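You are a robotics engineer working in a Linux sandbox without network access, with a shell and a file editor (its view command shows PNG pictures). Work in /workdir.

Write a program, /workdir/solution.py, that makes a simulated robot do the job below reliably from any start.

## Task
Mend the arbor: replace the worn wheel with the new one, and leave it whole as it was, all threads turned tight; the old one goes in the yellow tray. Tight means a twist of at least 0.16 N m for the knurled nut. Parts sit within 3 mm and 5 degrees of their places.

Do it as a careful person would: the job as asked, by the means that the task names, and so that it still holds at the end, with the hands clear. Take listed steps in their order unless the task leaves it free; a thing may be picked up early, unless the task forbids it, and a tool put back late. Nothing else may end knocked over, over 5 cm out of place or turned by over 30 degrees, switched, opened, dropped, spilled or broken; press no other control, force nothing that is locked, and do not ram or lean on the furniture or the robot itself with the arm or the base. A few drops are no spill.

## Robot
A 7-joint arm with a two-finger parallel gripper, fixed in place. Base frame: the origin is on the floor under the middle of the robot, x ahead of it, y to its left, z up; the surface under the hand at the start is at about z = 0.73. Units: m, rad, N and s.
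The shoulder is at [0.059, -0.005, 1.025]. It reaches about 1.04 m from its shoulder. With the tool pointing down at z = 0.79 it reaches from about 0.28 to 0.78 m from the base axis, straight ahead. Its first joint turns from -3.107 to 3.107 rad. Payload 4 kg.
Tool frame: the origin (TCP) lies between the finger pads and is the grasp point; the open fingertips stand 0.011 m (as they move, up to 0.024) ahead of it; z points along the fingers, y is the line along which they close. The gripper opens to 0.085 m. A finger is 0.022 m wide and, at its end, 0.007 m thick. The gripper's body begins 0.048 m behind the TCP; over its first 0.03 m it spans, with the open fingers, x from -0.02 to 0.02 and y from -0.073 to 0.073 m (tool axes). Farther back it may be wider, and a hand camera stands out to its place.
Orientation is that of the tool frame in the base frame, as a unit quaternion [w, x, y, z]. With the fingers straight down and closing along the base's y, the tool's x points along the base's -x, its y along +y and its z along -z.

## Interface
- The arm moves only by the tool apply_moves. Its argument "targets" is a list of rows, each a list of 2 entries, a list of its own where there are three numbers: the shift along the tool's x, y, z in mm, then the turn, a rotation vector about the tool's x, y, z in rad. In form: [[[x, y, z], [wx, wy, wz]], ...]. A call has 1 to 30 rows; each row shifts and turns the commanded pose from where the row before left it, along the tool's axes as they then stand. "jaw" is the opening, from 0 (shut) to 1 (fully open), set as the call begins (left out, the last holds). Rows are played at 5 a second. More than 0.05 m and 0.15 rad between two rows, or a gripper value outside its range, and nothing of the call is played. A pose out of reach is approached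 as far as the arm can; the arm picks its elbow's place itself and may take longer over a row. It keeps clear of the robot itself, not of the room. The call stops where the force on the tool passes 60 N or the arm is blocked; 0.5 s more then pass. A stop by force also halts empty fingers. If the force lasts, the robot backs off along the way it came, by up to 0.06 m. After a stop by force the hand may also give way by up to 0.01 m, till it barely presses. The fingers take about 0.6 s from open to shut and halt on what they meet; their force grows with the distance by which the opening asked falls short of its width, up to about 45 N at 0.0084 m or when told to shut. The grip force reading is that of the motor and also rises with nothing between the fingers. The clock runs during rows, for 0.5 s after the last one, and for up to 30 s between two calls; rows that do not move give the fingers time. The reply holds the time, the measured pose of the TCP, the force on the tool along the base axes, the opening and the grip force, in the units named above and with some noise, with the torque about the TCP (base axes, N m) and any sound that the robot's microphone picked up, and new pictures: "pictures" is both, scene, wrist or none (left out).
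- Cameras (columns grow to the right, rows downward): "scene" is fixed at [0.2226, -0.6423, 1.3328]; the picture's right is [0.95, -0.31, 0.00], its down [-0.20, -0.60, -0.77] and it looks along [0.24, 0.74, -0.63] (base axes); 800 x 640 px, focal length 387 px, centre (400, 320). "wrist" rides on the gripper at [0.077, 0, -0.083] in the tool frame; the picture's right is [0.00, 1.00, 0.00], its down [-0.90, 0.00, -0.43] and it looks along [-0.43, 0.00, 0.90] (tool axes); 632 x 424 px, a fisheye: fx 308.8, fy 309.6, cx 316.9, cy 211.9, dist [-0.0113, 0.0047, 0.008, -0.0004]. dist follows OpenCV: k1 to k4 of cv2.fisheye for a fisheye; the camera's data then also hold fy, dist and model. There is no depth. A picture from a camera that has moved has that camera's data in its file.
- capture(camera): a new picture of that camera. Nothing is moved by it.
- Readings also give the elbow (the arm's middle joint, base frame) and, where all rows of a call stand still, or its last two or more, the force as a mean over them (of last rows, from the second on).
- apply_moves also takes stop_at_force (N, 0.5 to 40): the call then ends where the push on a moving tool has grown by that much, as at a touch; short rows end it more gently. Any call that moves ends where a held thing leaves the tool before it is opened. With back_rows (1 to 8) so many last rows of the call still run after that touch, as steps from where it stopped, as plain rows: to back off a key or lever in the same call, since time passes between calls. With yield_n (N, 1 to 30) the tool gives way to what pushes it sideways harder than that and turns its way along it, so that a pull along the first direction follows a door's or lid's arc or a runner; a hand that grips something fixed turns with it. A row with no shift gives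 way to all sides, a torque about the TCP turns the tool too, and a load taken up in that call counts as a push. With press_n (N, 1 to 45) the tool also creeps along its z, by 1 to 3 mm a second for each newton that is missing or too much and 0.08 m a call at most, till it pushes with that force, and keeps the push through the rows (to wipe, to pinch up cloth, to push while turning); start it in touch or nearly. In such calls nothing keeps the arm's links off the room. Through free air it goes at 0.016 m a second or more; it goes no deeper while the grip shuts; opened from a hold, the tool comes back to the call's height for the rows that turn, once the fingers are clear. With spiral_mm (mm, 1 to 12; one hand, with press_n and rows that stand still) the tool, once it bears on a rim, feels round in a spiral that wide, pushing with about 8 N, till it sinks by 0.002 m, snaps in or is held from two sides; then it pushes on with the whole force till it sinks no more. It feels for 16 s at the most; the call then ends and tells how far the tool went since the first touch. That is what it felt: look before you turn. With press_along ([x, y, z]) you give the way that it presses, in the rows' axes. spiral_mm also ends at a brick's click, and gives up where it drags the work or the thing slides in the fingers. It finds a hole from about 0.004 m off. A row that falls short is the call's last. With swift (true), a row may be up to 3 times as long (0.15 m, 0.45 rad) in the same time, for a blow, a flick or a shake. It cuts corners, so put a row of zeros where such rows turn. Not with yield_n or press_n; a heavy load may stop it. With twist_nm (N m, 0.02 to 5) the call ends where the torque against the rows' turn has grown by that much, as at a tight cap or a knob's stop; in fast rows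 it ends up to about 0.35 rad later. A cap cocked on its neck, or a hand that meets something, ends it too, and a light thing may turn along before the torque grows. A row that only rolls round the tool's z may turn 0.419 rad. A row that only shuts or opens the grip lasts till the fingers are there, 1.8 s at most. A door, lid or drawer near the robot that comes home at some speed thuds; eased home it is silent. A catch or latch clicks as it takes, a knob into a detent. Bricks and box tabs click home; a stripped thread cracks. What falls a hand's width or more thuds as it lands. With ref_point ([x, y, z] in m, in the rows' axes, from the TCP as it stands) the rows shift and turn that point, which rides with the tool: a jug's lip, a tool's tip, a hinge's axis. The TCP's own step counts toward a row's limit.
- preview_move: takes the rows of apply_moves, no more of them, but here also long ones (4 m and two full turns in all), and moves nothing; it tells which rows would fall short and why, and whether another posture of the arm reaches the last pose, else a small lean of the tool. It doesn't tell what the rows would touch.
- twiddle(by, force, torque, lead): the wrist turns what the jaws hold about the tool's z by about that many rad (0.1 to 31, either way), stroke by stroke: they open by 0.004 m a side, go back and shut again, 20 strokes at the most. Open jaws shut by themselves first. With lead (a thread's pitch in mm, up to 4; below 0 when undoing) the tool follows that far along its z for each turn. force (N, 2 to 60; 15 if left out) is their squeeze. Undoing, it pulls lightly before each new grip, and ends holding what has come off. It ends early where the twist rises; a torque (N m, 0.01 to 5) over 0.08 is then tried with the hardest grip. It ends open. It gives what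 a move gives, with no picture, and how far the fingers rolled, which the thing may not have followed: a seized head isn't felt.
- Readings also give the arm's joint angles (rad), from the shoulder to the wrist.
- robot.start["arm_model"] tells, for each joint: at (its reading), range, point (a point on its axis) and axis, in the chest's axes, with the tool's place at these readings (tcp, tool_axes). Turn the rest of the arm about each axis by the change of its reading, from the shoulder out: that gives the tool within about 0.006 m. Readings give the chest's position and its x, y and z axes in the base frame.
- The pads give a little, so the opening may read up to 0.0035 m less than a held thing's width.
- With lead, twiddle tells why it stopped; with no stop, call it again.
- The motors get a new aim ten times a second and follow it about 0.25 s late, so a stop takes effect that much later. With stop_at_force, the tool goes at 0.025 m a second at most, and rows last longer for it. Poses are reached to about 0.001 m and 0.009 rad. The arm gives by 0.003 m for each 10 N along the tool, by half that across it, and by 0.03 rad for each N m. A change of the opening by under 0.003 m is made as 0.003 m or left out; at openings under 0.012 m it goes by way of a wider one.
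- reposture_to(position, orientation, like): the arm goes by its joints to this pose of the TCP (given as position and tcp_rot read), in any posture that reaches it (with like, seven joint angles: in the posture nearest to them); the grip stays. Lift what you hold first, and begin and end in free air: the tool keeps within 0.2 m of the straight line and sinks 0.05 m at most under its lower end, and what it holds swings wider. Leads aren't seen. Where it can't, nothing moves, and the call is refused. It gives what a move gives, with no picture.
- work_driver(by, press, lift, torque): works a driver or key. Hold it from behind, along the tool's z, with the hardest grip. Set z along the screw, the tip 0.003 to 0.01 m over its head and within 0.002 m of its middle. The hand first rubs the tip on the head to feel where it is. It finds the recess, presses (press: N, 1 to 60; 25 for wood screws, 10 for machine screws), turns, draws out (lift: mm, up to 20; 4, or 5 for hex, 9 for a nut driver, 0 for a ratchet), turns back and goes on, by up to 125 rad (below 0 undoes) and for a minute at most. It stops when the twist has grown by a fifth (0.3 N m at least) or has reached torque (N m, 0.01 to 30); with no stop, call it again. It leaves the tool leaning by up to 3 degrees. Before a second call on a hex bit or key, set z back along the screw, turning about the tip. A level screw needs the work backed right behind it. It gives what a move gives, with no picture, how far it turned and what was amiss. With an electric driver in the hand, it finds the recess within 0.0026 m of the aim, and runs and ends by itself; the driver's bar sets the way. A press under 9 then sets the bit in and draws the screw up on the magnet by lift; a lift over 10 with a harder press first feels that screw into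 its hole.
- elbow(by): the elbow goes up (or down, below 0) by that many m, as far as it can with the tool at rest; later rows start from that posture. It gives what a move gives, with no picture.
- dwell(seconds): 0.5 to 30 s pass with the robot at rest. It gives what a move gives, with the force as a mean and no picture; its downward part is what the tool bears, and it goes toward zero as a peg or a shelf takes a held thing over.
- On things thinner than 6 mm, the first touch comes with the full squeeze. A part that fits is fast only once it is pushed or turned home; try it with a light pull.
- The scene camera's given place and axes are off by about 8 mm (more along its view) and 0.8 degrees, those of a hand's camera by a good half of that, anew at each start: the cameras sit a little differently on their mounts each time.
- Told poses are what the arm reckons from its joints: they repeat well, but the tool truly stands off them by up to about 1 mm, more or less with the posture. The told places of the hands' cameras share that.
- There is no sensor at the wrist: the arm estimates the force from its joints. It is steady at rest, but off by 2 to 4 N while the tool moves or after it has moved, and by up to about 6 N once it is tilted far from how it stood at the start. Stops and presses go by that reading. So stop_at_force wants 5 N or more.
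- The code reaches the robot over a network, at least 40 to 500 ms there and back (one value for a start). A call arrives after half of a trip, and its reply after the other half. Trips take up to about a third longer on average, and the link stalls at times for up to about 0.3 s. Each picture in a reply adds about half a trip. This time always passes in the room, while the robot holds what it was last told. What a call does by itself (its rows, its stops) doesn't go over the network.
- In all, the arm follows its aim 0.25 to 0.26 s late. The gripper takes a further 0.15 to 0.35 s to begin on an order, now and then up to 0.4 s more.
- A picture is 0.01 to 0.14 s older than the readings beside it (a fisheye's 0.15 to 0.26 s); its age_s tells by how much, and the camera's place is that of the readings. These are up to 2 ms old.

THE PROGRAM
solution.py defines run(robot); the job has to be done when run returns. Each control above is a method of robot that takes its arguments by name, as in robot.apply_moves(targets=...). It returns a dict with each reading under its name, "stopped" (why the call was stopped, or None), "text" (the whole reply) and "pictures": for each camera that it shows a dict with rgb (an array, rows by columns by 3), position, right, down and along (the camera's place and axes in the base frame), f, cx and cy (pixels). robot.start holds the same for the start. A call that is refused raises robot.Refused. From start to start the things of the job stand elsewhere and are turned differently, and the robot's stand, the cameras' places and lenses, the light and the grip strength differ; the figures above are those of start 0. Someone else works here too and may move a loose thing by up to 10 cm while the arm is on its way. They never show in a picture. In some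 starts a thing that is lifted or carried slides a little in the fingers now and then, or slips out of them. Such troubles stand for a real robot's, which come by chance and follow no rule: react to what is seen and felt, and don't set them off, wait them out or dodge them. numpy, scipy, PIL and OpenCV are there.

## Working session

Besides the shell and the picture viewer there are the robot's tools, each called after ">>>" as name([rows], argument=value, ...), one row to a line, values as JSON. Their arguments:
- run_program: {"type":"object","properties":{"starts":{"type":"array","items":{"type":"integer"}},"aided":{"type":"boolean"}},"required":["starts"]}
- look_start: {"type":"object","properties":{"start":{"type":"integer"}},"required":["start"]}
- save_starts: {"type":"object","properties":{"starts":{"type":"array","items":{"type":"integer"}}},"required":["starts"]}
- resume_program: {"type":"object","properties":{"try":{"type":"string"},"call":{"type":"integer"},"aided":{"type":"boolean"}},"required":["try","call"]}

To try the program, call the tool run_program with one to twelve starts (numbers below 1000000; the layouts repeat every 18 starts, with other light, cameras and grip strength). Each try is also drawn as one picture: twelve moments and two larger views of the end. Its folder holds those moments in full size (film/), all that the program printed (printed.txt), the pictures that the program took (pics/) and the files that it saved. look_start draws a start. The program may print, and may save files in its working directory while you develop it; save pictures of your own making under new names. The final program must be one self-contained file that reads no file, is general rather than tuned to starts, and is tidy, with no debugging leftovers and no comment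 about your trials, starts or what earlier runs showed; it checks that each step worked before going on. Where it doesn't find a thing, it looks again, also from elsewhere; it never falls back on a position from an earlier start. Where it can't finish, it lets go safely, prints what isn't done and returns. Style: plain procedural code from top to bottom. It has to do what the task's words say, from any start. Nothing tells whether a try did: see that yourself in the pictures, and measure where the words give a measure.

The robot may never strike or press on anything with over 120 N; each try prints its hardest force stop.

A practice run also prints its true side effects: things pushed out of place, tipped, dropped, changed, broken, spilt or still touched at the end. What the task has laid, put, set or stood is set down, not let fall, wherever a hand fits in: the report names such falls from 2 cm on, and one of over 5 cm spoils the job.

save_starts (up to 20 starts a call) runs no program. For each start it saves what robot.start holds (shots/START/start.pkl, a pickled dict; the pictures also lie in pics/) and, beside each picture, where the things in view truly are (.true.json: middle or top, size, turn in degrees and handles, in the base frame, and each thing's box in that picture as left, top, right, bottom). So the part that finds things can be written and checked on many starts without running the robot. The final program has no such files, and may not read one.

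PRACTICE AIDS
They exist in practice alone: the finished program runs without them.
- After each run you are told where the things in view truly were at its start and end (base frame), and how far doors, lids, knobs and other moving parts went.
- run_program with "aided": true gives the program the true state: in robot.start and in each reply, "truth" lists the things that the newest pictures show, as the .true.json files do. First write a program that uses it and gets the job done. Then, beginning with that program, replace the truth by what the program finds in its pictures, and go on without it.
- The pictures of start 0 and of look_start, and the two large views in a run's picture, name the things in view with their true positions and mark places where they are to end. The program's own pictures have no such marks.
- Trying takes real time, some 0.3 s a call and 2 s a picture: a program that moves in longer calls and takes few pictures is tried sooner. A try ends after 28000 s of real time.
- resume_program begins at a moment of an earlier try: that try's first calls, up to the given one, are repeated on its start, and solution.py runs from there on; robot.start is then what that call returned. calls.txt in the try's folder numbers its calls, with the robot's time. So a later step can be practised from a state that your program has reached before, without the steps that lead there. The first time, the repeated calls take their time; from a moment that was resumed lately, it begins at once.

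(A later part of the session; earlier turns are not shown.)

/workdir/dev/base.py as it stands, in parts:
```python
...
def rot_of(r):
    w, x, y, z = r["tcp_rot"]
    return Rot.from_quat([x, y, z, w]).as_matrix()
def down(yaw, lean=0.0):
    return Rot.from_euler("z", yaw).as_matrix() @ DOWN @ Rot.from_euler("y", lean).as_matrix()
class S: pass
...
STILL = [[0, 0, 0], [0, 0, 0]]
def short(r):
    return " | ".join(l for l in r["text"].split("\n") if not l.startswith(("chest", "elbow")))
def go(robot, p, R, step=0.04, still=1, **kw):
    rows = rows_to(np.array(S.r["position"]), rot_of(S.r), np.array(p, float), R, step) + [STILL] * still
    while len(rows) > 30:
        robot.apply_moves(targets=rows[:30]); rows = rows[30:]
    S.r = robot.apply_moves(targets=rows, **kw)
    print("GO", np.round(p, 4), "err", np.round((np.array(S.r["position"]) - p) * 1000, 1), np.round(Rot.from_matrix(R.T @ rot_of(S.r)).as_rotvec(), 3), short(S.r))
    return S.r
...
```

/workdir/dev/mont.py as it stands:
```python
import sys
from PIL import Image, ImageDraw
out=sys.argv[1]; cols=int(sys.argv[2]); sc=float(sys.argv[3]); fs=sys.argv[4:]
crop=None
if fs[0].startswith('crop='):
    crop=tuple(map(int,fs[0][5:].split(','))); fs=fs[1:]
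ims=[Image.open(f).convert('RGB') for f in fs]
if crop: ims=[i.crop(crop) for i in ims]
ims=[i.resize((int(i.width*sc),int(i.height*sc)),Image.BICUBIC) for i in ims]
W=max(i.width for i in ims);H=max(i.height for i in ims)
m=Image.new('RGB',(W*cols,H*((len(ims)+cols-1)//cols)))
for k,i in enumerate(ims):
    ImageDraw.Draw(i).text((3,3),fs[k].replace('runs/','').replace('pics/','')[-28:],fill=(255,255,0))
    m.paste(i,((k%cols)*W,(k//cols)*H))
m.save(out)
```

View /tmp/a.png

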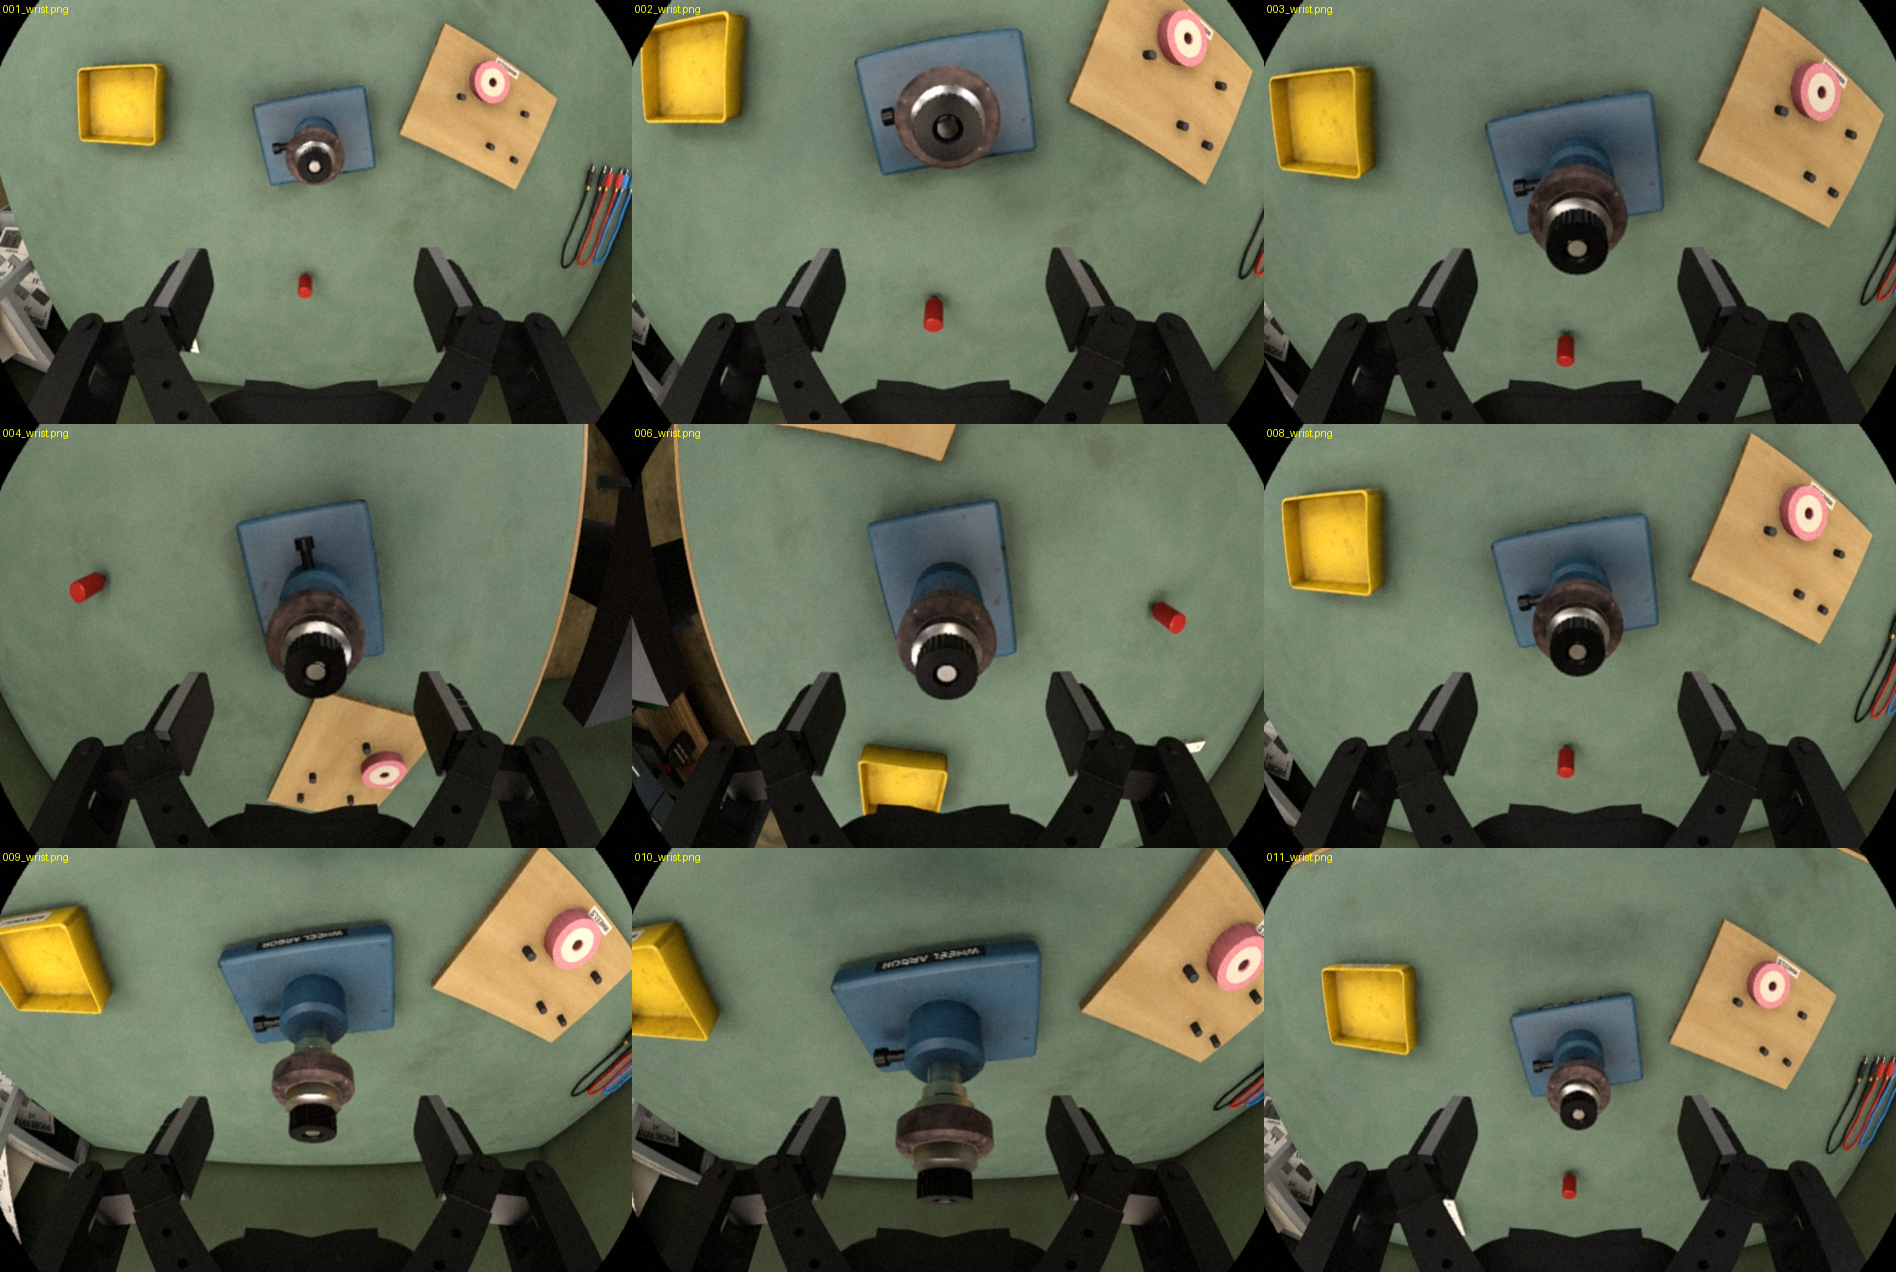

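View /tmp/b.png

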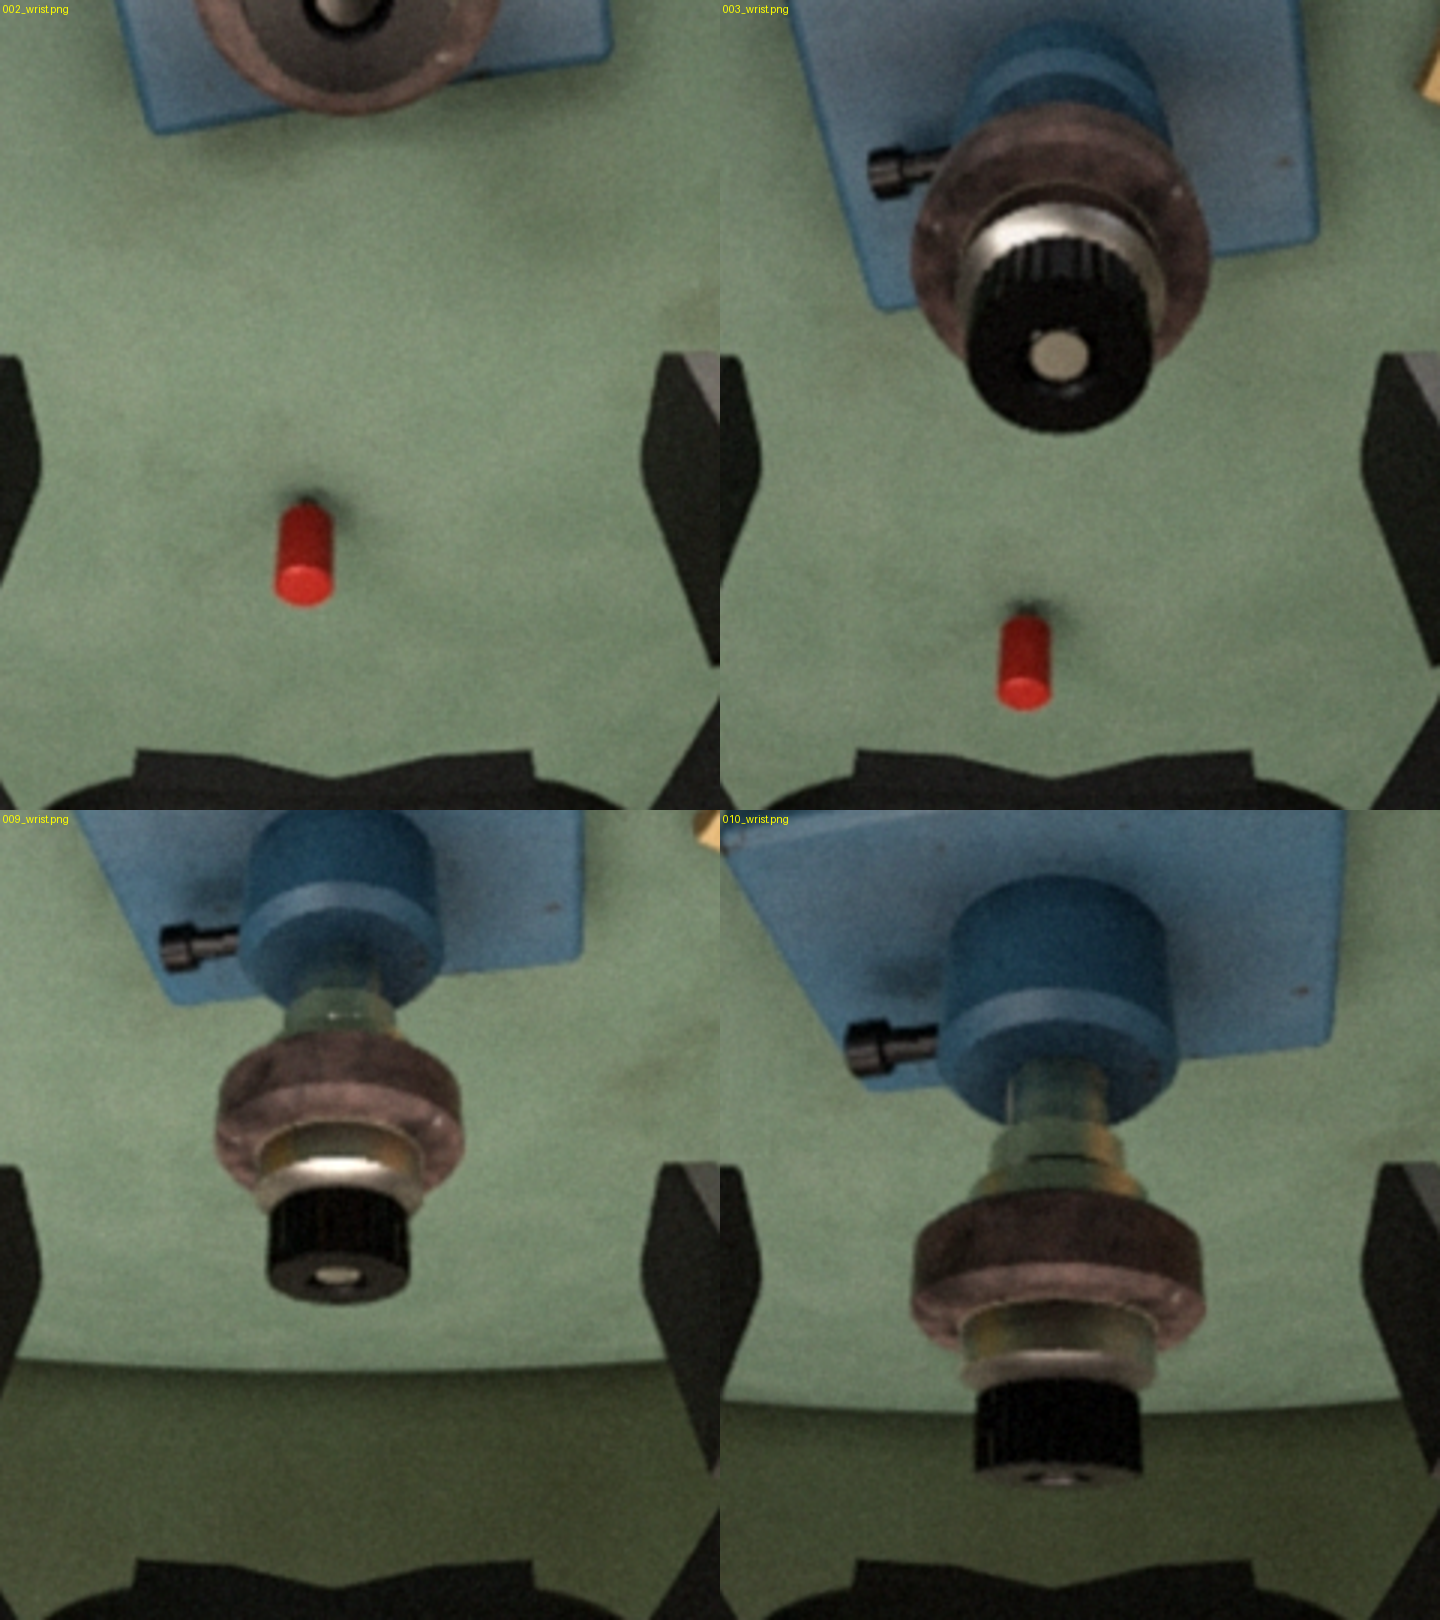

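```bash
cd /workdir; python3 -c "
import pickle
for s in range(18):
    d=pickle.load(open(f'shots/{s}/start.pkl','rb')); p=d['pictures']['wrist']
    print(s,d['joint angles'],p['f'],p['fy'],p['cx'],p['cy'],p['dist'],d['pictures']['scene']['f'])
"
cat dev/base.py > solution.py; cat >> solution.py <<'EOF'
def jaw(robot, w, n=1, **kw):
    S.r = robot.apply_moves(targets=[STILL] * n, jaw=min(1, w / 0.085), **kw)
    print("JAW", w, short(S.r))
def run(robot):
    S.r = robot.start
    T = robot.start["truth"]
    nut = np.array([t for t in T if t["name"] == "knurled nut"][0]["centre"])
    wh = np.array([t for t in T if t["name"] == "new wheel"][0]["centre"])
    R = down(np.pi / 2)
    a = np.array([nut[0], nut[1], 0])
    park = a + [-0.02, -0.13, 0]
    go(robot, park + [0, 0, 0.95], R, pictures="wrist")
    for w in (0.085, 0.06, 0.05, 0.034, 0.028, 0.0):
        go(robot, park + [0, 0, 0.762], R, jaw=w / 0.085, still=4)
        go(robot, park + [0, 0, 0.735], R, step=0.002, still=0, stop_at_force=6)
        S.r = robot.dwell(seconds=0.5); print("DWELL", short(S.r))
    go(robot, park + [0, 0, 0.93], R, jaw=0.5)
    go(robot, a + [0, 0, 0.93], R, pictures="wrist")
    go(robot, a + [0, 0, 0.877], R, pictures="wrist")
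    jaw(robot, 0.0, pictures="wrist")
    for i in range(4):
        S.r = robot.twiddle(by=-12, force=30, lead=-1.5, torque=1.0)
        print("TW", short(S.r))
        robot.capture(camera="wrist")
        if S.r["width"] < 0.029: break
    p = np.array(S.r["position"])
    go(robot, p + [0, 0, 0.04], rot_of(S.r), step=0.005, pictures="both")
EOF
```

```text
0 [-0.183, 0.222, 0.408, 1.389, -0.089, 1.548, -2.557] 308.8 309.6 316.9 211.9 [-0.0113  0.0047  0.008  -0.0004] 387.4
1 [-0.658, 0.199, 0.419, 1.391, -0.082, 1.567, -2.07] 308.8 309.6 316.9 211.9 [-0.0113  0.0047  0.008  -0.0004] 374.1
2 [-0.569, 0.429, -1.131, 1.552, 0.391, 1.41, 2.552] 308.8 309.6 316.9 211.9 [-0.0113  0.0047  0.008  -0.0004] 364.2
3 [0.436, 0.459, -0.271, 1.216, 0.119, 1.482, 2.45] 308.8 309.6 316.9 211.9 [-0.0113  0.0047  0.008  -0.0004] 334.1
4 [0.129, 0.234, 0.504, 1.541, -0.113, 1.396, -2.758] 308.8 309.6 316.9 211.9 [-0.0113  0.0047  0.008  -0.0004] 371.2
5 [0.735, 0.248, -0.031, 1.447, 0.007, 1.447, 2.374] 308.8 309.6 316.9 211.9 [-0.0113  0.0047  0.008  -0.0004] 401.5
6 [-0.529, 0.443, -1.114, 1.6, 0.405, 1.353, 2.506] 308.8 309.6 316.9 211.9 [-0.0113  0.0047  0.008  -0.0004] 358.8
7 [-0.328, 0.408, -1.016, 1.436, 0.346, 1.485, 2.463] 308.8 309.6 316.9 211.9 [-0.0113  0.0047  0.008  -0.0004] 300.0
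8 [0.04, 0.284, -0.595, 1.506, 0.161, 1.4, 2.498] 308.8 309.6 316.9 211.9 [-0.0113  0.0047  0.008  -0.0004] 320.2
9 [-0.141, 0.379, -0.766, 1.4, 0.262, 1.466, 2.527] 308.8 309.6 316.9 211.9 [-0.0113  0.0047  0.008  -0.0004] 341.0
10 [-0.262, 0.48, 0.513, 1.356, -0.234, 1.365, -2.367] 308.8 309.6 316.9 211.9 [-0.0113  0.0047  0.008  -0.0004] 368.7
11 [0.234, 0.356, 0.852, 1.489, -0.269, 1.417, -2.513] 308.8 309.6 316.9 211.9 [-0.0113  0.0047  0.008  -0.0004] 300.4
12 [0.115, 0.267, -0.543, 1.405, 0.136, 1.508, 2.491] 308.8 309.6 316.9 211.9 [-0.0113  0.0047  0.008  -0.0004] 403.2
13 [-0.012, 0.227, 0.527, 1.456, -0.115, 1.489, -2.604] 308.8 309.6 316.9 211.9 [-0.0113  0.0047  0.008  -0.0004] 382.1
14 [-0.152, 0.22, 0.387, 1.422, -0.082, 1.517, -2.604] 308.8 309.6 316.9 211.9 [-0.0113  0.0047  0.008  -0.0004] 312.8
15 [2.238, -0.841, 1.337, 1.613, 0.822, 1.716, 2.286] 308.8 309.6 316.9 211.9 [-0.0113  0.0047  0.008  -0.0004] 314.7
16 [-0.801, 0.6, -1.531, 1.41, 0.604, 1.681, 2.498] 308.8 309.6 316.9 211.9 [-0.0113  0.0047  0.008  -0.0004] 303.3
17 [0.007, 0.271, -0.55, 1.491, 0.141, 1.421, 2.581] 308.8 309.6 316.9 211.9 [-0.0113  0.0047  0.008  -0.0004] 323.8
```

>>> run_program(starts=[0], aided=true)

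```text
start 0: the program ran to its end; ended at 322 s after 32 calls; force stops 0; side effects: none; picture: runs/003_start0/film.png
truly, at the start (base frame, m): arbor middle [0.569, 0.021, 0.796], turned -80.0 degrees; new wheel middle [0.49, 0.233, 0.747], turned -4.0 degrees; arbor flange middle [0.569, 0.021, 0.844], turned -80.0 degrees; knurled nut middle [0.569, 0.021, 0.857], turned -80.0 degrees; worn wheel middle [0.569, 0.021, 0.83], turned -80.0 degrees; tray top [0.51, -0.231, 0.734], turned -98.0 degrees; yellow tray middle [0.51, -0.231, 0.745], turned -98.0 degrees
truly, at the end (base frame, m): arbor middle [0.569, 0.021, 0.796], turned -80.0 degrees; new wheel middle [0.49, 0.233, 0.747], turned -4.0 degrees; arbor flange middle [0.569, 0.021, 0.844], turned -80.0 degrees; knurled nut middle [0.569, 0.021, 0.866], turned 38.0 degrees; worn wheel middle [0.569, 0.021, 0.83], turned -80.0 degrees; tray top [0.51, -0.231, 0.734], turned -98.0 degrees; end stop middle [0.775, 0.005, 0.752], turned -103.0 degrees; wheel board middle [0.53, 0.241, 0.74], turned -110.0 degrees; yellow tray middle [0.51, -0.231, 0.745], turned -98.0 degrees
021 0.877] err [-0.5 -0.2 -0.2] [-0.006  0.    -0.001] time_s: 46.1 | position: [0.5685, 0.0208, 0.8768] | tcp_rot: [0.002, 0.708, -0.707, -0.002] | contact_force: [0.6, 1.0, -1.9] | wrist_torque: [-0.13, 0.15, 0.15] | width: 0.0424 | gripper_force: 0.1 | joint angles: [0.077, 0.637, 0.065, 1.531, -0.047, 0.981, -1.569] | joints allow a turn about the tool's z of: [2.269, -5.411]
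JAW 0.0 time_s: 47.8 | position: [0.569, 0.0207, 0.8772] | tcp_rot: [0.0, 0.708, -0.707, 0.001] | contact_force: [1.4, 0.1, -1.9] | mean force: [1.33, 0.33, -1.77] | wrist_torque: [0.24, 0.29, 0.13] | width: 0.0276 | gripper_force: 44.7 | joint angles: [0.08, 0.634, 0.065, 1.538, -0.045, 0.972, -1.571] | joints allow a turn about the tool's z of: [2.269, -5.411]
TW time_s: 107.7 | position: [0.5688, 0.0205, 0.8806] | tcp_rot: [0.0, 0.878, 0.479, -0.002] | contact_force: [-0.3, -1.7, -0.4] | mean force: [-0.31, -1.54, -0.48] | wrist_torque: [0.38, 0.01, 0.14] | width: 0.0412 | gripper_force: 0.0 | joint angles: [-0.188, 0.67, -0.379, 1.517, 0.278, 1.012, 0.735] | fingers rolled: -12.008 | strokes: 5
TW time_s: 169.1 | position: [0.5694, 0.0212, 0.8838] | tcp_rot: [0.004, -0.21, 0.978, 0.0] | contact_force: [-0.4, -1.4, -3.2] | mean force: [-0.5, -1.38, -3.17] | wrist_torque: [0.28, 0.01, 0.1] | width: 0.0412 | gripper_force: 0.0 | joint angles: [-0.473, 0.829, -0.939, 1.51, 0.707, 1.161, 2.967] | fingers rolled: -12.008 | strokes: 5
TW time_s: 239.2 | position: [0.5692, 0.0207, 0.8867] | tcp_rot: [0.003, 0.075, 0.997, 0.008] | contact_force: [0.4, -1.2, -0.5] | mean force: [0.41, -1.3, -0.54] | wrist_torque: [0.27, 0.1, 0.22] | width: 0.0412 | gripper_force: 0.0 | joint angles: [-0.428, 0.771, -0.812, 1.51, 0.586, 1.107, 2.489] | fingers rolled: -12.008 | strokes: 5
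TW time_s: 318.4 | position: [0.5688, 0.0197, 0.8888] | tcp_rot: [-0.001, 0.641, 0.767, 0.011] | contact_force: [-0.8, -1.3, -2.1] | mean force: [-0.81, -1.41, -2.11] | wrist_torque: [0.25, -0.1, 0.27] | width: 0.0408 | gripper_force: 0.1 | joint angles: [-0.258, 0.667, -0.471, 1.522, 0.318, 1.018, 1.457] | fingers rolled: -8.186 | strokes: 7
GO [0.5688 0.0197 0.9288] err [ 0.1  0.4 -0.2] [0. 0. 0.] time_s: 321.8 | position: [0.5689, 0.0201, 0.9286] | tcp_rot: [-0.001, 0.641, 0.767, 0.011] | contact_force: [0.0, 0.1, -2.6] | wrist_torque: [-0.07, 0.18, -0.02] | width: 0.0408 | gripper_force: 0.0 | joint angles: [-0.267, 0.62, -0.49, 1.464, 0.291, 1.117, 1.48] | joints allow a turn about the tool's z of: [5.585, -2.094]
```

```bash
cd /workdir; cat runs/003_start0/printed.txt | sed 's/| joint angles[^|]*//; s/| joints allow[^|]*//' | cut -c1-520; cat runs/003_start0/calls.txt | tail -14; cd runs/003_start0/pics; ls; python3 /workdir/dev/mont.py /tmp/a.png 4 2 crop=200,190,440,420 $(ls *wrist.png | tail -8)
```

```text
GO [ 0.549 -0.109  0.95 ] err [ 0.5 -0.1  0.5] [-0.001 -0.004  0.001] time_s: 3.3 | position: [0.5495, -0.1091, 0.9505] | tcp_rot: [0.001, -0.707, 0.708, 0.002] | contact_force: [-0.3, -0.6, -0.1] | wrist_torque: [0.0, -0.14, 0.18] | width: 0.0852 | gripper_force: 0.0 
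GO [ 0.549 -0.109  0.762] err [-0.6 -0.8  0.1] [ 0.001 -0.001  0.003] time_s: 6.2 | position: [0.5484, -0.1098, 0.7621] | tcp_rot: [0.001, -0.706, 0.708, 0.0] | contact_force: [0.0, -0.7, -0.3] | mean force: [0.12, -0.95, -0.9] | wrist_torque: [0.26, -0.02, 0.29] | width: 0.0852 | gripper_force: 0.0 
GO [ 0.549 -0.109  0.735] err [ 0.  -0.3  5.8] [-0.001  0.007 -0.007] time_s: 10.1 | position: [0.549, -0.1093, 0.7408] | tcp_rot: [0.003, 0.71, -0.705, 0.002] | contact_force: [-1.9, -1.2, -0.8] | wrist_torque: [0.24, -0.13, 0.15] | width: 0.0852 | gripper_force: 0.0 | stopped in row 14: the force on the tool changed by as much as was asked; the commanded pose now lies on the row's line, as far along as the tool got
DWELL time_s: 11.5 | position: [0.5492, -0.1093, 0.7408] | tcp_rot: [0.003, 0.71, -0.705, 0.002] | contact_force: [-1.5, -1.2, -1.3] | mean force: [-1.59, -1.22, -1.1] | wrist_torque: [0.24, -0.14, 0.15] | width: 0.0852 | gripper_force: 0.3 
GO [ 0.549 -0.109  0.762] err [-0.5  0.7  0. ] [ 0.001 -0.001  0.001] time_s: 13.3 | position: [0.5485, -0.1083, 0.762] | tcp_rot: [0.001, -0.707, 0.708, 0.0] | contact_force: [-0.5, -0.8, -1.7] | mean force: [-0.51, -0.83, -1.36] | wrist_torque: [0.15, 0.05, 0.06] | width: 0.0604 | gripper_force: 0.1 
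GO [ 0.549 -0.109  0.735] err [-0.4 -0.5 13.8] [ 0.001 -0.001  0.003] time_s: 16.3 | position: [0.5486, -0.1095, 0.7488] | tcp_rot: [0.001, -0.706, 0.708, 0.0] | contact_force: [0.2, 0.5, -0.3] | wrist_torque: [0.1, 0.0, 0.21] | width: 0.0604 | gripper_force: 0.1 | stopped in row 10: the force on the tool changed by as much as was asked; the commanded pose now lies on the row's line, as far along as the tool got
DWELL time_s: 17.6 | position: [0.5487, -0.1095, 0.7488] | tcp_rot: [0.001, -0.706, 0.708, 0.0] | contact_force: [0.5, 0.6, -0.4] | mean force: [0.41, 0.59, -0.36] | wrist_torque: [0.08, 0.02, 0.2] | width: 0.0604 | gripper_force: 0.1 
GO [ 0.549 -0.109  0.762] err [-0.4  0.1  0.3] [ 0.001 -0.001  0.003] time_s: 19.5 | position: [0.5486, -0.1089, 0.7623] | tcp_rot: [0.001, -0.706, 0.708, 0.0] | contact_force: [0.3, -0.2, -2.5] | mean force: [0.4, -0.12, -2.18] | wrist_torque: [0.04, 0.14, -0.08] | width: 0.0504 | gripper_force: 0.1 
GO [ 0.549 -0.109  0.735] err [ 0.4  0.3 15.8] [ 0.     0.003 -0.003] time_s: 22.1 | position: [0.5494, -0.1087, 0.7508] | tcp_rot: [0.001, 0.708, -0.706, 0.001] | contact_force: [-0.6, -0.7, -1.2] | wrist_torque: [0.13, -0.15, 0.24] | width: 0.0504 | gripper_force: 0.0 | stopped in row 8: the force on the tool changed by as much as was asked; the commanded pose now lies on the row's line, as far along as the tool got
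DWELL time_s: 23.4 | position: [0.5493, -0.1087, 0.7508] | tcp_rot: [0.001, 0.708, -0.706, 0.001] | contact_force: [-0.3, -0.5, -1.4] | mean force: [-0.29, -0.43, -1.49] | wrist_torque: [0.13, -0.15, 0.25] | width: 0.0504 | gripper_force: 0.2 
GO [ 0.549 -0.109  0.762] err [-0.3  0.4 -0.2] [ 0.     0.003 -0.003] time_s: 25.3 | position: [0.5487, -0.1086, 0.7618] | tcp_rot: [0.001, 0.708, -0.706, 0.001] | contact_force: [0.1, -2.3, -0.7] | mean force: [0.12, -1.99, -0.86] | wrist_torque: [0.4, 0.1, 0.16] | width: 0.0344 | gripper_force: 0.0 
GO [ 0.549 -0.109  0.735] err [ 0.1  0.4 18. ] [ 0.     0.003 -0.003] time_s: 27.8 | position: [0.5491, -0.1086, 0.753] | tcp_rot: [0.001, 0.708, -0.706, 0.001] | contact_force: [-1.2, 0.5, 0.5] | wrist_torque: [0.09, -0.27, 0.27] | width: 0.0344 | gripper_force: 0.0 | stopped in row 8: the force on the tool changed by as much as was asked; the commanded pose now lies on the row's line, as far along as the tool got
DWELL time_s: 29.1 | position: [0.5491, -0.1086, 0.753] | tcp_rot: [0.001, 0.708, -0.706, 0.001] | contact_force: [-1.3, 0.6, 0.1] | mean force: [-1.25, 0.52, 0.19] | wrist_torque: [0.07, -0.28, 0.27] | width: 0.0344 | gripper_force: 0.2 
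GO [ 0.549 -0.109  0.762] err [-0.8 -0.7 -0.2] [-0.    -0.006  0.003] time_s: 31.0 | position: [0.5482, -0.1097, 0.7618] | tcp_rot: [0.002, -0.706, 0.708, 0.002] | contact_force: [-1.8, 1.3, -0.3] | mean force: [-1.6, 1.38, -0.38] | wrist_torque: [-0.03, -0.29, 0.03] | width: 0.0284 | gripper_force: 0.1 
GO [ 0.549 -0.109  0.735] err [ 0.5 -0.1 18.6] [-0.    -0.006  0.003] time_s: 33.6 | position: [0.5495, -0.1091, 0.7536] | tcp_rot: [0.002, -0.706, 0.708, 0.002] | contact_force: [-1.0, 0.2, 0.4] | wrist_torque: [-0.05, -0.16, 0.2] | width: 0.0284 | gripper_force: 0.0 | stopped in row 8: the force on the tool changed by as much as was asked; the commanded pose now lies on the row's line, as far along as the tool got
DWELL time_s: 34.9 | position: [0.5495, -0.1091, 0.7536] | tcp_rot: [0.002, -0.706, 0.708, 0.002] | contact_force: [-0.8, 0.3, 0.1] | mean force: [-0.85, 0.21, -0.01] | wrist_torque: [-0.06, -0.13, 0.19] | width: 0.0284 | gripper_force: 0.1 
GO [ 0.549 -0.109  0.762] err [-0.3  0.  -0.2] [-0.001  0.001  0.003] time_s: 36.8 | position: [0.5487, -0.109, 0.7618] | tcp_rot: [-0.001, -0.706, 0.708, 0.0] | contact_force: [0.0, -1.9, -1.3] | mean force: [-0.23, -1.64, -1.28] | wrist_torque: [0.33, -0.12, 0.12] | width: 0.0 | gripper_force: 33.3 
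GO [ 0.549 -0.109  0.735] err [-0.6 -0.2 18.8] [-0.001  0.001  0.003] time_s: 39.1 | position: [0.5484, -0.1092, 0.7538] | tcp_rot: [-0.001, -0.706, 0.708, 0.0] | contact_force: [0.6, -0.1, 0.9] | wrist_torque: [-0.07, 0.04, 0.05] | width: 0.0 | gripper_force: 32.5 | stopped in row 7: the force on the tool changed by as much as was asked; the commanded pose now lies on the row's line, as far along as the tool got
DWELL time_s: 40.5 | position: [0.5484, -0.1092, 0.7538] | tcp_rot: [-0.001, -0.706, 0.708, 0.0] | contact_force: [0.6, -0.1, 0.6] | mean force: [0.52, -0.12, 0.66] | wrist_torque: [-0.09, 0.05, 0.05] | width: 0.0 | gripper_force: 33.3 
GO [ 0.549 -0.109  0.93 ] err [-0.1  0.3  0.2] [ 0.006  0.003 -0.003] time_s: 42.5 | position: [0.5489, -0.1087, 0.9302] | tcp_rot: [-0.001, 0.708, -0.706, 0.003] | contact_force: [-0.7, -1.0, -1.2] | wrist_torque: [0.25, -0.05, 0.28] | width: 0.0424 | gripper_force: 0.0 
GO [0.569 0.021 0.93 ] err [ 0.3  0.1 -0.2] [-0.006  0.    -0.001] time_s: 44.4 | position: [0.5693, 0.0211, 0.9298] | tcp_rot: [0.002, 0.708, -0.707, -0.002] | contact_force: [-0.1, -1.2, -1.2] | wrist_torque: [0.26, -0.03, 0.25] | width: 0.0424 | gripper_force: 0.1 
GO [0.569 0.021 0.877] err [-0.5 -0.2 -0.2] [-0.006  0.    -0.001] time_s: 46.1 | position: [0.5685, 0.0208, 0.8768] | tcp_rot: [0.002, 0.708, -0.707, -0.002] | contact_force: [0.6, 1.0, -1.9] | wrist_torque: [-0.13, 0.15, 0.15] | width: 0.0424 | gripper_force: 0.1 
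JAW 0.0 time_s: 47.8 | position: [0.569, 0.0207, 0.8772] | tcp_rot: [0.0, 0.708, -0.707, 0.001] | contact_force: [1.4, 0.1, -1.9] | mean force: [1.33, 0.33, -1.77] | wrist_torque: [0.24, 0.29, 0.13] | width: 0.0276 | gripper_force: 44.7 
TW time_s: 107.7 | position: [0.5688, 0.0205, 0.8806] | tcp_rot: [0.0, 0.878, 0.479, -0.002] | contact_force: [-0.3, -1.7, -0.4] | mean force: [-0.31, -1.54, -0.48] | wrist_torque: [0.38, 0.01, 0.14] | width: 0.0412 | gripper_force: 0.0 | fingers rolled: -12.008 | strokes: 5
TW time_s: 169.1 | position: [0.5694, 0.0212, 0.8838] | tcp_rot: [0.004, -0.21, 0.978, 0.0] | contact_force: [-0.4, -1.4, -3.2] | mean force: [-0.5, -1.38, -3.17] | wrist_torque: [0.28, 0.01, 0.1] | width: 0.0412 | gripper_force: 0.0 | fingers rolled: -12.008 | strokes: 5
TW time_s: 239.2 | position: [0.5692, 0.0207, 0.8867] | tcp_rot: [0.003, 0.075, 0.997, 0.008] | contact_force: [0.4, -1.2, -0.5] | mean force: [0.41, -1.3, -0.54] | wrist_torque: [0.27, 0.1, 0.22] | width: 0.0412 | gripper_force: 0.0 | fingers rolled: -12.008 | strokes: 5
TW time_s: 318.4 | position: [0.5688, 0.0197, 0.8888] | tcp_rot: [-0.001, 0.641, 0.767, 0.011] | contact_force: [-0.8, -1.3, -2.1] | mean force: [-0.81, -1.41, -2.11] | wrist_torque: [0.25, -0.1, 0.27] | width: 0.0408 | gripper_force: 0.1 | fingers rolled: -8.186 | strokes: 7
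GO [0.5688 0.0197 0.9288] err [ 0.1  0.4 -0.2] [0. 0. 0.] time_s: 321.8 | position: [0.5689, 0.0201, 0.9286] | tcp_rot: [-0.001, 0.641, 0.767, 0.011] | contact_force: [0.0, 0.1, -2.6] | wrist_torque: [-0.07, 0.18, -0.02] | width: 0.0408 | gripper_force: 0.0 
19 40.5 s dwell
20 42.5 s apply_moves
21 44.4 s apply_moves
22 46.1 s apply_moves
23 47.8 s apply_moves
24 107.7 s twiddle
25 108.1 s capture
26 169.1 s twiddle
27 169.4 s capture
28 239.2 s twiddle
29 239.6 s capture
30 318.4 s twiddle
31 318.7 s capture
32 321.8 s apply_moves
000_scene.json
000_scene.png
000_wrist.json
000_wrist.png
001_wrist.json
001_wrist.png
028_wrist.json
028_wrist.png
029_wrist.json
029_wrist.png
031_wrist.json
031_wrist.png
034_wrist.json
034_wrist.png
037_wrist.json
037_wrist.png
040_wrist.json
040_wrist.png
043_wrist.json
043_wrist.png
044_scene.json
044_scene.png
044_wrist.json
044_wrist.png
```

View /tmp/a.png

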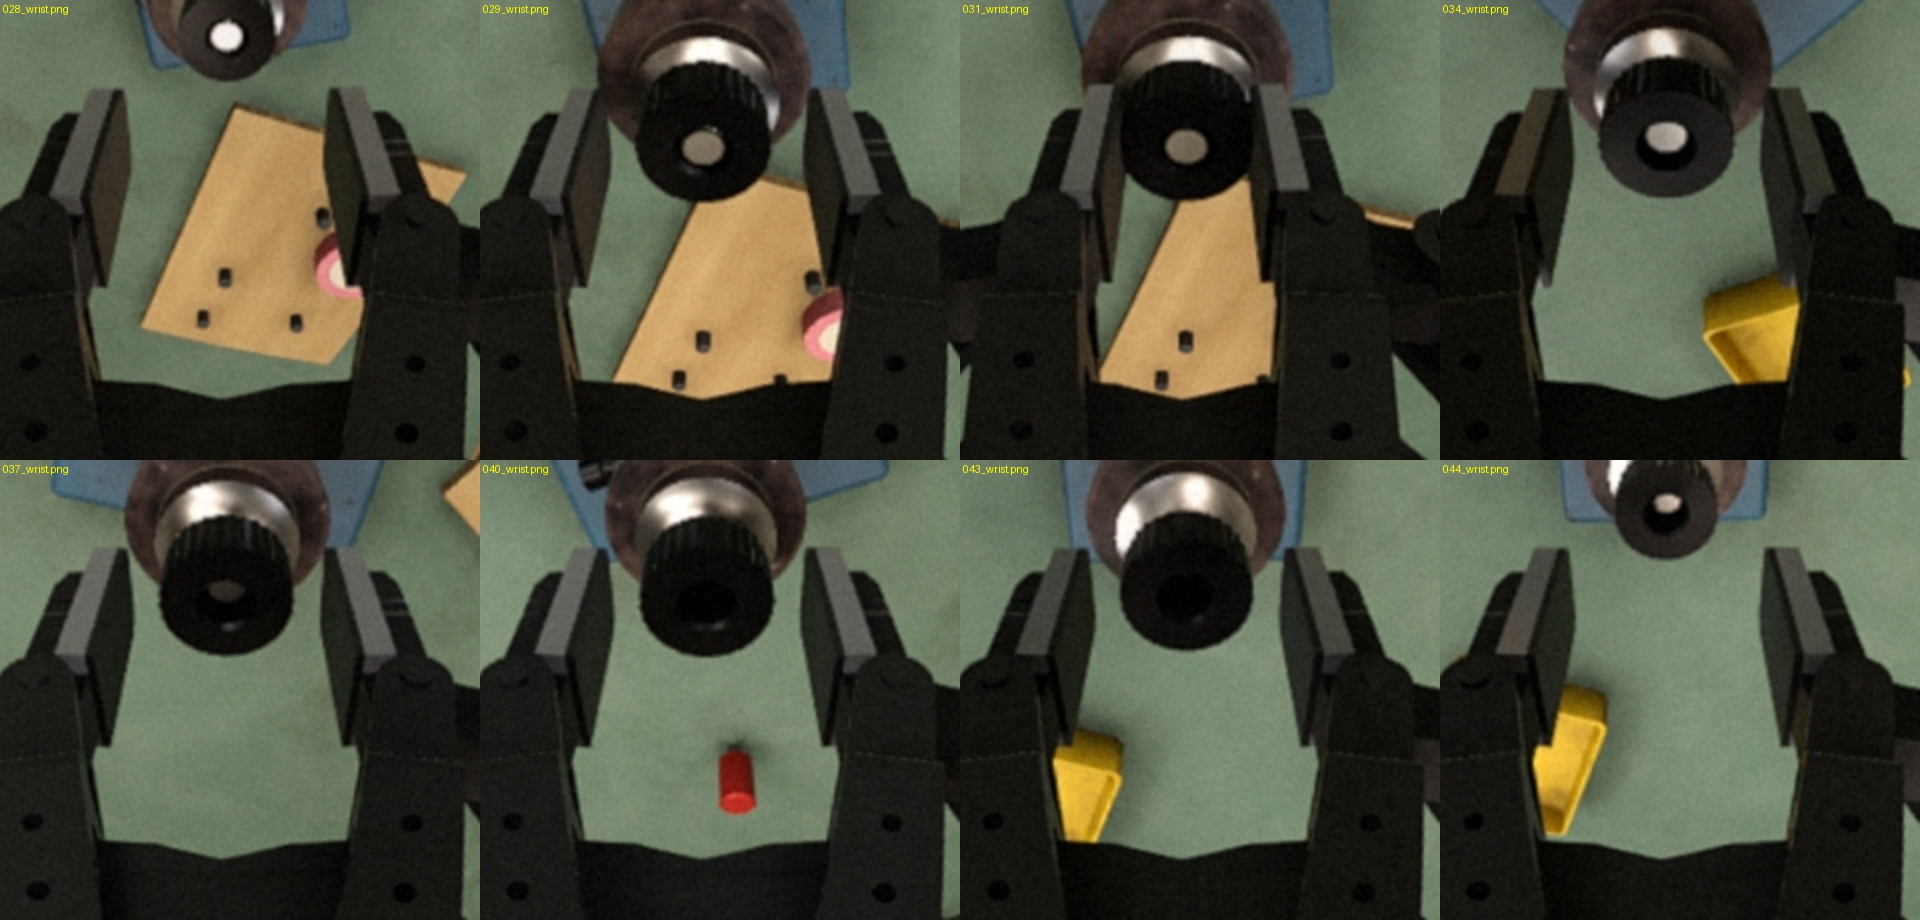

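```bash
cd /workdir; sed -i 's/def short(r):/def short(r):\n    return " | ".join(l for l in r["text"].split("\\n") if not l.startswith(("chest", "elbow", "joint", "tcp_rot")))\ndef short0(r):/' dev/base.py
cat >> dev/base.py <<'EOF'
def jaw(robot, w, n=1, **kw):
    S.r = robot.apply_moves(targets=[STILL] * n, jaw=min(1, w / 0.085), **kw)
    print("JAW", w, short(S.r))
def tr(r):
    print("   TRUTH", [(t["name"], t["centre"], t["yaw"], t["tilt"]) for t in r.get("truth", []) if t["name"] in ("knurled nut", "arbor flange", "new wheel", "worn wheel")])
EOF
cat dev/base.py > solution.py; cat >> solution.py <<'EOF'
def run(robot):
    S.r = robot.dwell(seconds=0.5)
    R = down(np.pi / 2)
    a = np.array([0.569, 0.021, 0])
    for i in range(4):
        S.r = robot.twiddle(by=-12, force=30, lead=-1.5, torque=1.0)
        print("TW", short(S.r))
        tr(robot.capture(camera="wrist"))
        if S.r["width"] < 0.029: break
    p = np.array(S.r["position"])
    tr(go(robot, p + [0, 0, 0.03], rot_of(S.r), step=0.005, pictures="wrist"))
    park = a + [-0.09, -0.11, 0]
    go(robot, park + [0, 0, 0.92], R)
    go(robot, park + [0, 0, 0.765], R)
    go(robot, park + [0, 0, 0.74], R, step=0.002, still=0, stop_at_force=6, pictures="wrist")
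    jaw(robot, 0.045)
    tr(go(robot, park + [0, 0, 0.80], R, pictures="wrist"))
    go(robot, park + [0, 0, 0.92], R)
    go(robot, a + [0, 0, 0.90], R, jaw=0.05/0.085, pictures="wrist")
    go(robot, a + [0, 0, 0.8635], R)
    jaw(robot, 0.0, pictures="wrist")
    tr(go(robot, a + [0, 0, 0.91], R, step=0.005, pictures="wrist"))
    park = a + [0.0, -0.12, 0]
    go(robot, park + [0, 0, 0.92], R)
    go(robot, park + [0, 0, 0.765], R)
    go(robot, park + [0, 0, 0.74], R, step=0.002, still=0, stop_at_force=6, pictures="wrist")
    jaw(robot, 0.05)
    tr(go(robot, park + [0, 0, 0.80], R, pictures="wrist"))
    go(robot, park + [0, 0, 0.92], R)
    go(robot, a + [0, 0, 0.90], R, jaw=0.07/0.085, pictures="wrist")
    go(robot, a + [0, 0, 0.845], R)
    jaw(robot, 0.0, pictures="wrist")
    tr(go(robot, a + [0, 0, 0.91], R, step=0.005, pictures="wrist"))
    park = np.array([0.51, -0.231, 0])
    go(robot, park + [0, 0, 0.92], down(0), pictures="wrist")
    go(robot, park + [0, 0, 0.77], down(0))
    go(robot, park + [0, 0, 0.74], down(0), step=0.002, still=0, stop_at_force=6, pictures="wrist")
    jaw(robot, 0.065)
    tr(go(robot, park + [0, 0, 0.92], down(0), pictures="wrist"))
    go(robot, a + [0, 0, 0.90], R, pictures="wrist")
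    go(robot, a + [0, -0.06, 0.86], down(np.pi/2, -0.5), pictures="wrist")
    go(robot, a + [0, 0, 0.95], R, pictures="both")
EOF
```

```text
(no output)
```

>>> resume_program(try="003_start0", call=31, aided=true)

```text
start 0: the program ran to its end; ended at 582 s after 38 calls; force stops 0; side effects: none; picture: runs/004_start0/film.png
truly, at the start (base frame, m): arbor middle [0.569, 0.021, 0.796], turned -80.0 degrees; new wheel middle [0.49, 0.233, 0.747], turned -4.0 degrees; arbor flange middle [0.569, 0.021, 0.844], turned -80.0 degrees; knurled nut middle [0.569, 0.021, 0.857], turned -80.0 degrees; worn wheel middle [0.569, 0.021, 0.83], turned -80.0 degrees; tray top [0.51, -0.231, 0.734], turned -98.0 degrees; yellow tray middle [0.51, -0.231, 0.745], turned -98.0 degrees
truly, at the end (base frame, m): arbor middle [0.569, 0.021, 0.796], turned -80.0 degrees; arbor flange middle [0.569, 0.021, 0.816], turned -80.0 degrees; new wheel middle [0.49, 0.233, 0.747], turned -4.0 degrees; arbor flange middle [0.569, -0.098, 0.736], turned -80.0 degrees; knurled nut middle [0.569, -0.098, 0.749], turned 38.0 degrees; worn wheel middle [0.511, -0.231, 0.742], turned -169.0 degrees; tray top [0.51, -0.232, 0.734], turned -98.0 degrees; end stop middle [0.775, 0.005, 0.752], turned -103.0 degrees; wheel board middle [0.53, 0.241, 0.74], turned -110.0 degrees; yellow tray middle [0.51, -0.232, 0.745], turned -98.0 degrees
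.0512 | gripper_force: 44.4
   TRUTH [('arbor flange', [0.569, 0.021, 0.816], -80.0, 180), ('new wheel', [0.49, 0.233, 0.747], -4.0, 0), ('arbor flange', [0.569, -0.098, 0.736], -80.0, 0), ('knurled nut', [0.569, -0.098, 0.749], 38.0, 0), ('worn wheel', [0.568, 0.021, 0.896], -80.0, 1)]
GO [ 0.51  -0.231  0.92 ] err [ 0.7 -0.1 -0.6] [-0.004  0.002  0.002] time_s: 564.9 | position: [0.5107, -0.2311, 0.9194] | contact_force: [0.4, -1.9, -1.7] | wrist_torque: [0.31, 0.31, 0.25] | width: 0.0512 | gripper_force: 44.7
GO [ 0.51  -0.231  0.77 ] err [-0.4  0.  -0.6] [-0.004  0.002  0.   ] time_s: 566.9 | position: [0.5096, -0.231, 0.7694] | contact_force: [0.0, 0.2, -2.1] | wrist_torque: [-0.03, 0.05, 0.28] | width: 0.0512 | gripper_force: 44.3
GO [ 0.51  -0.231  0.74 ] err [ 0.6  0.4 16.2] [ 0.008 -0.006  0.   ] time_s: 569.7 | position: [0.5106, -0.2306, 0.7562] | contact_force: [-0.2, -0.5, 0.6] | wrist_torque: [0.13, -0.03, 0.39] | width: 0.0512 | gripper_force: 44.5 | stopped in row 9: the force on the tool changed by as much as was asked; the commanded pose now lies on the row's line, as far along as the tool got
JAW 0.065 time_s: 571.3 | position: [0.5106, -0.2307, 0.7563] | contact_force: [-0.2, -0.8, 0.5] | mean force: [-0.12, -0.78, 0.47] | wrist_torque: [0.13, -0.04, 0.4] | width: 0.0652 | gripper_force: 0.1
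GO [ 0.51  -0.231  0.92 ] err [-0.3 -1.   0.3] [-0.002  0.    -0.002] time_s: 573.4 | position: [0.5097, -0.232, 0.9203] | contact_force: [-0.2, 0.0, -1.3] | wrist_torque: [0.07, -0.1, 0.2] | width: 0.0652 | gripper_force: 0.1
   TRUTH [('arbor flange', [0.569, 0.021, 0.816], -80.0, 180), ('new wheel', [0.49, 0.233, 0.747], -4.0, 0), ('arbor flange', [0.569, -0.098, 0.736], -80.0, 0), ('knurled nut', [0.569, -0.098, 0.749], 38.0, 0), ('worn wheel', [0.511, -0.231, 0.742], -169.0, 0)]
GO [0.569 0.021 0.9  ] err [ 0.1  0.7 -0.2] [-0.007 -0.001  0.003] time_s: 577.1 | position: [0.5691, 0.0217, 0.8998] | contact_force: [1.3, -1.1, -0.8] | wrist_torque: [0.19, 0.1, 0.28] | width: 0.0652 | gripper_force: 0.1
GO [ 0.569 -0.039  0.86 ] err [ 0.6 -0.2 -0.3] [-0.002 -0.    -0.008] time_s: 579.2 | position: [0.5696, -0.0392, 0.8597] | contact_force: [2.8, 0.9, -1.0] | wrist_torque: [0.18, 0.54, 0.57] | width: 0.0652 | gripper_force: 0.0
GO [0.569 0.021 0.95 ] err [ 0.  -0.8  0.6] [ 0.008 -0.003  0.007] time_s: 581.2 | position: [0.569, 0.0202, 0.9506] | contact_force: [-2.7, -1.7, -0.8] | wrist_torque: [0.24, -0.32, 0.39] | width: 0.0652 | gripper_force: 0.1
```

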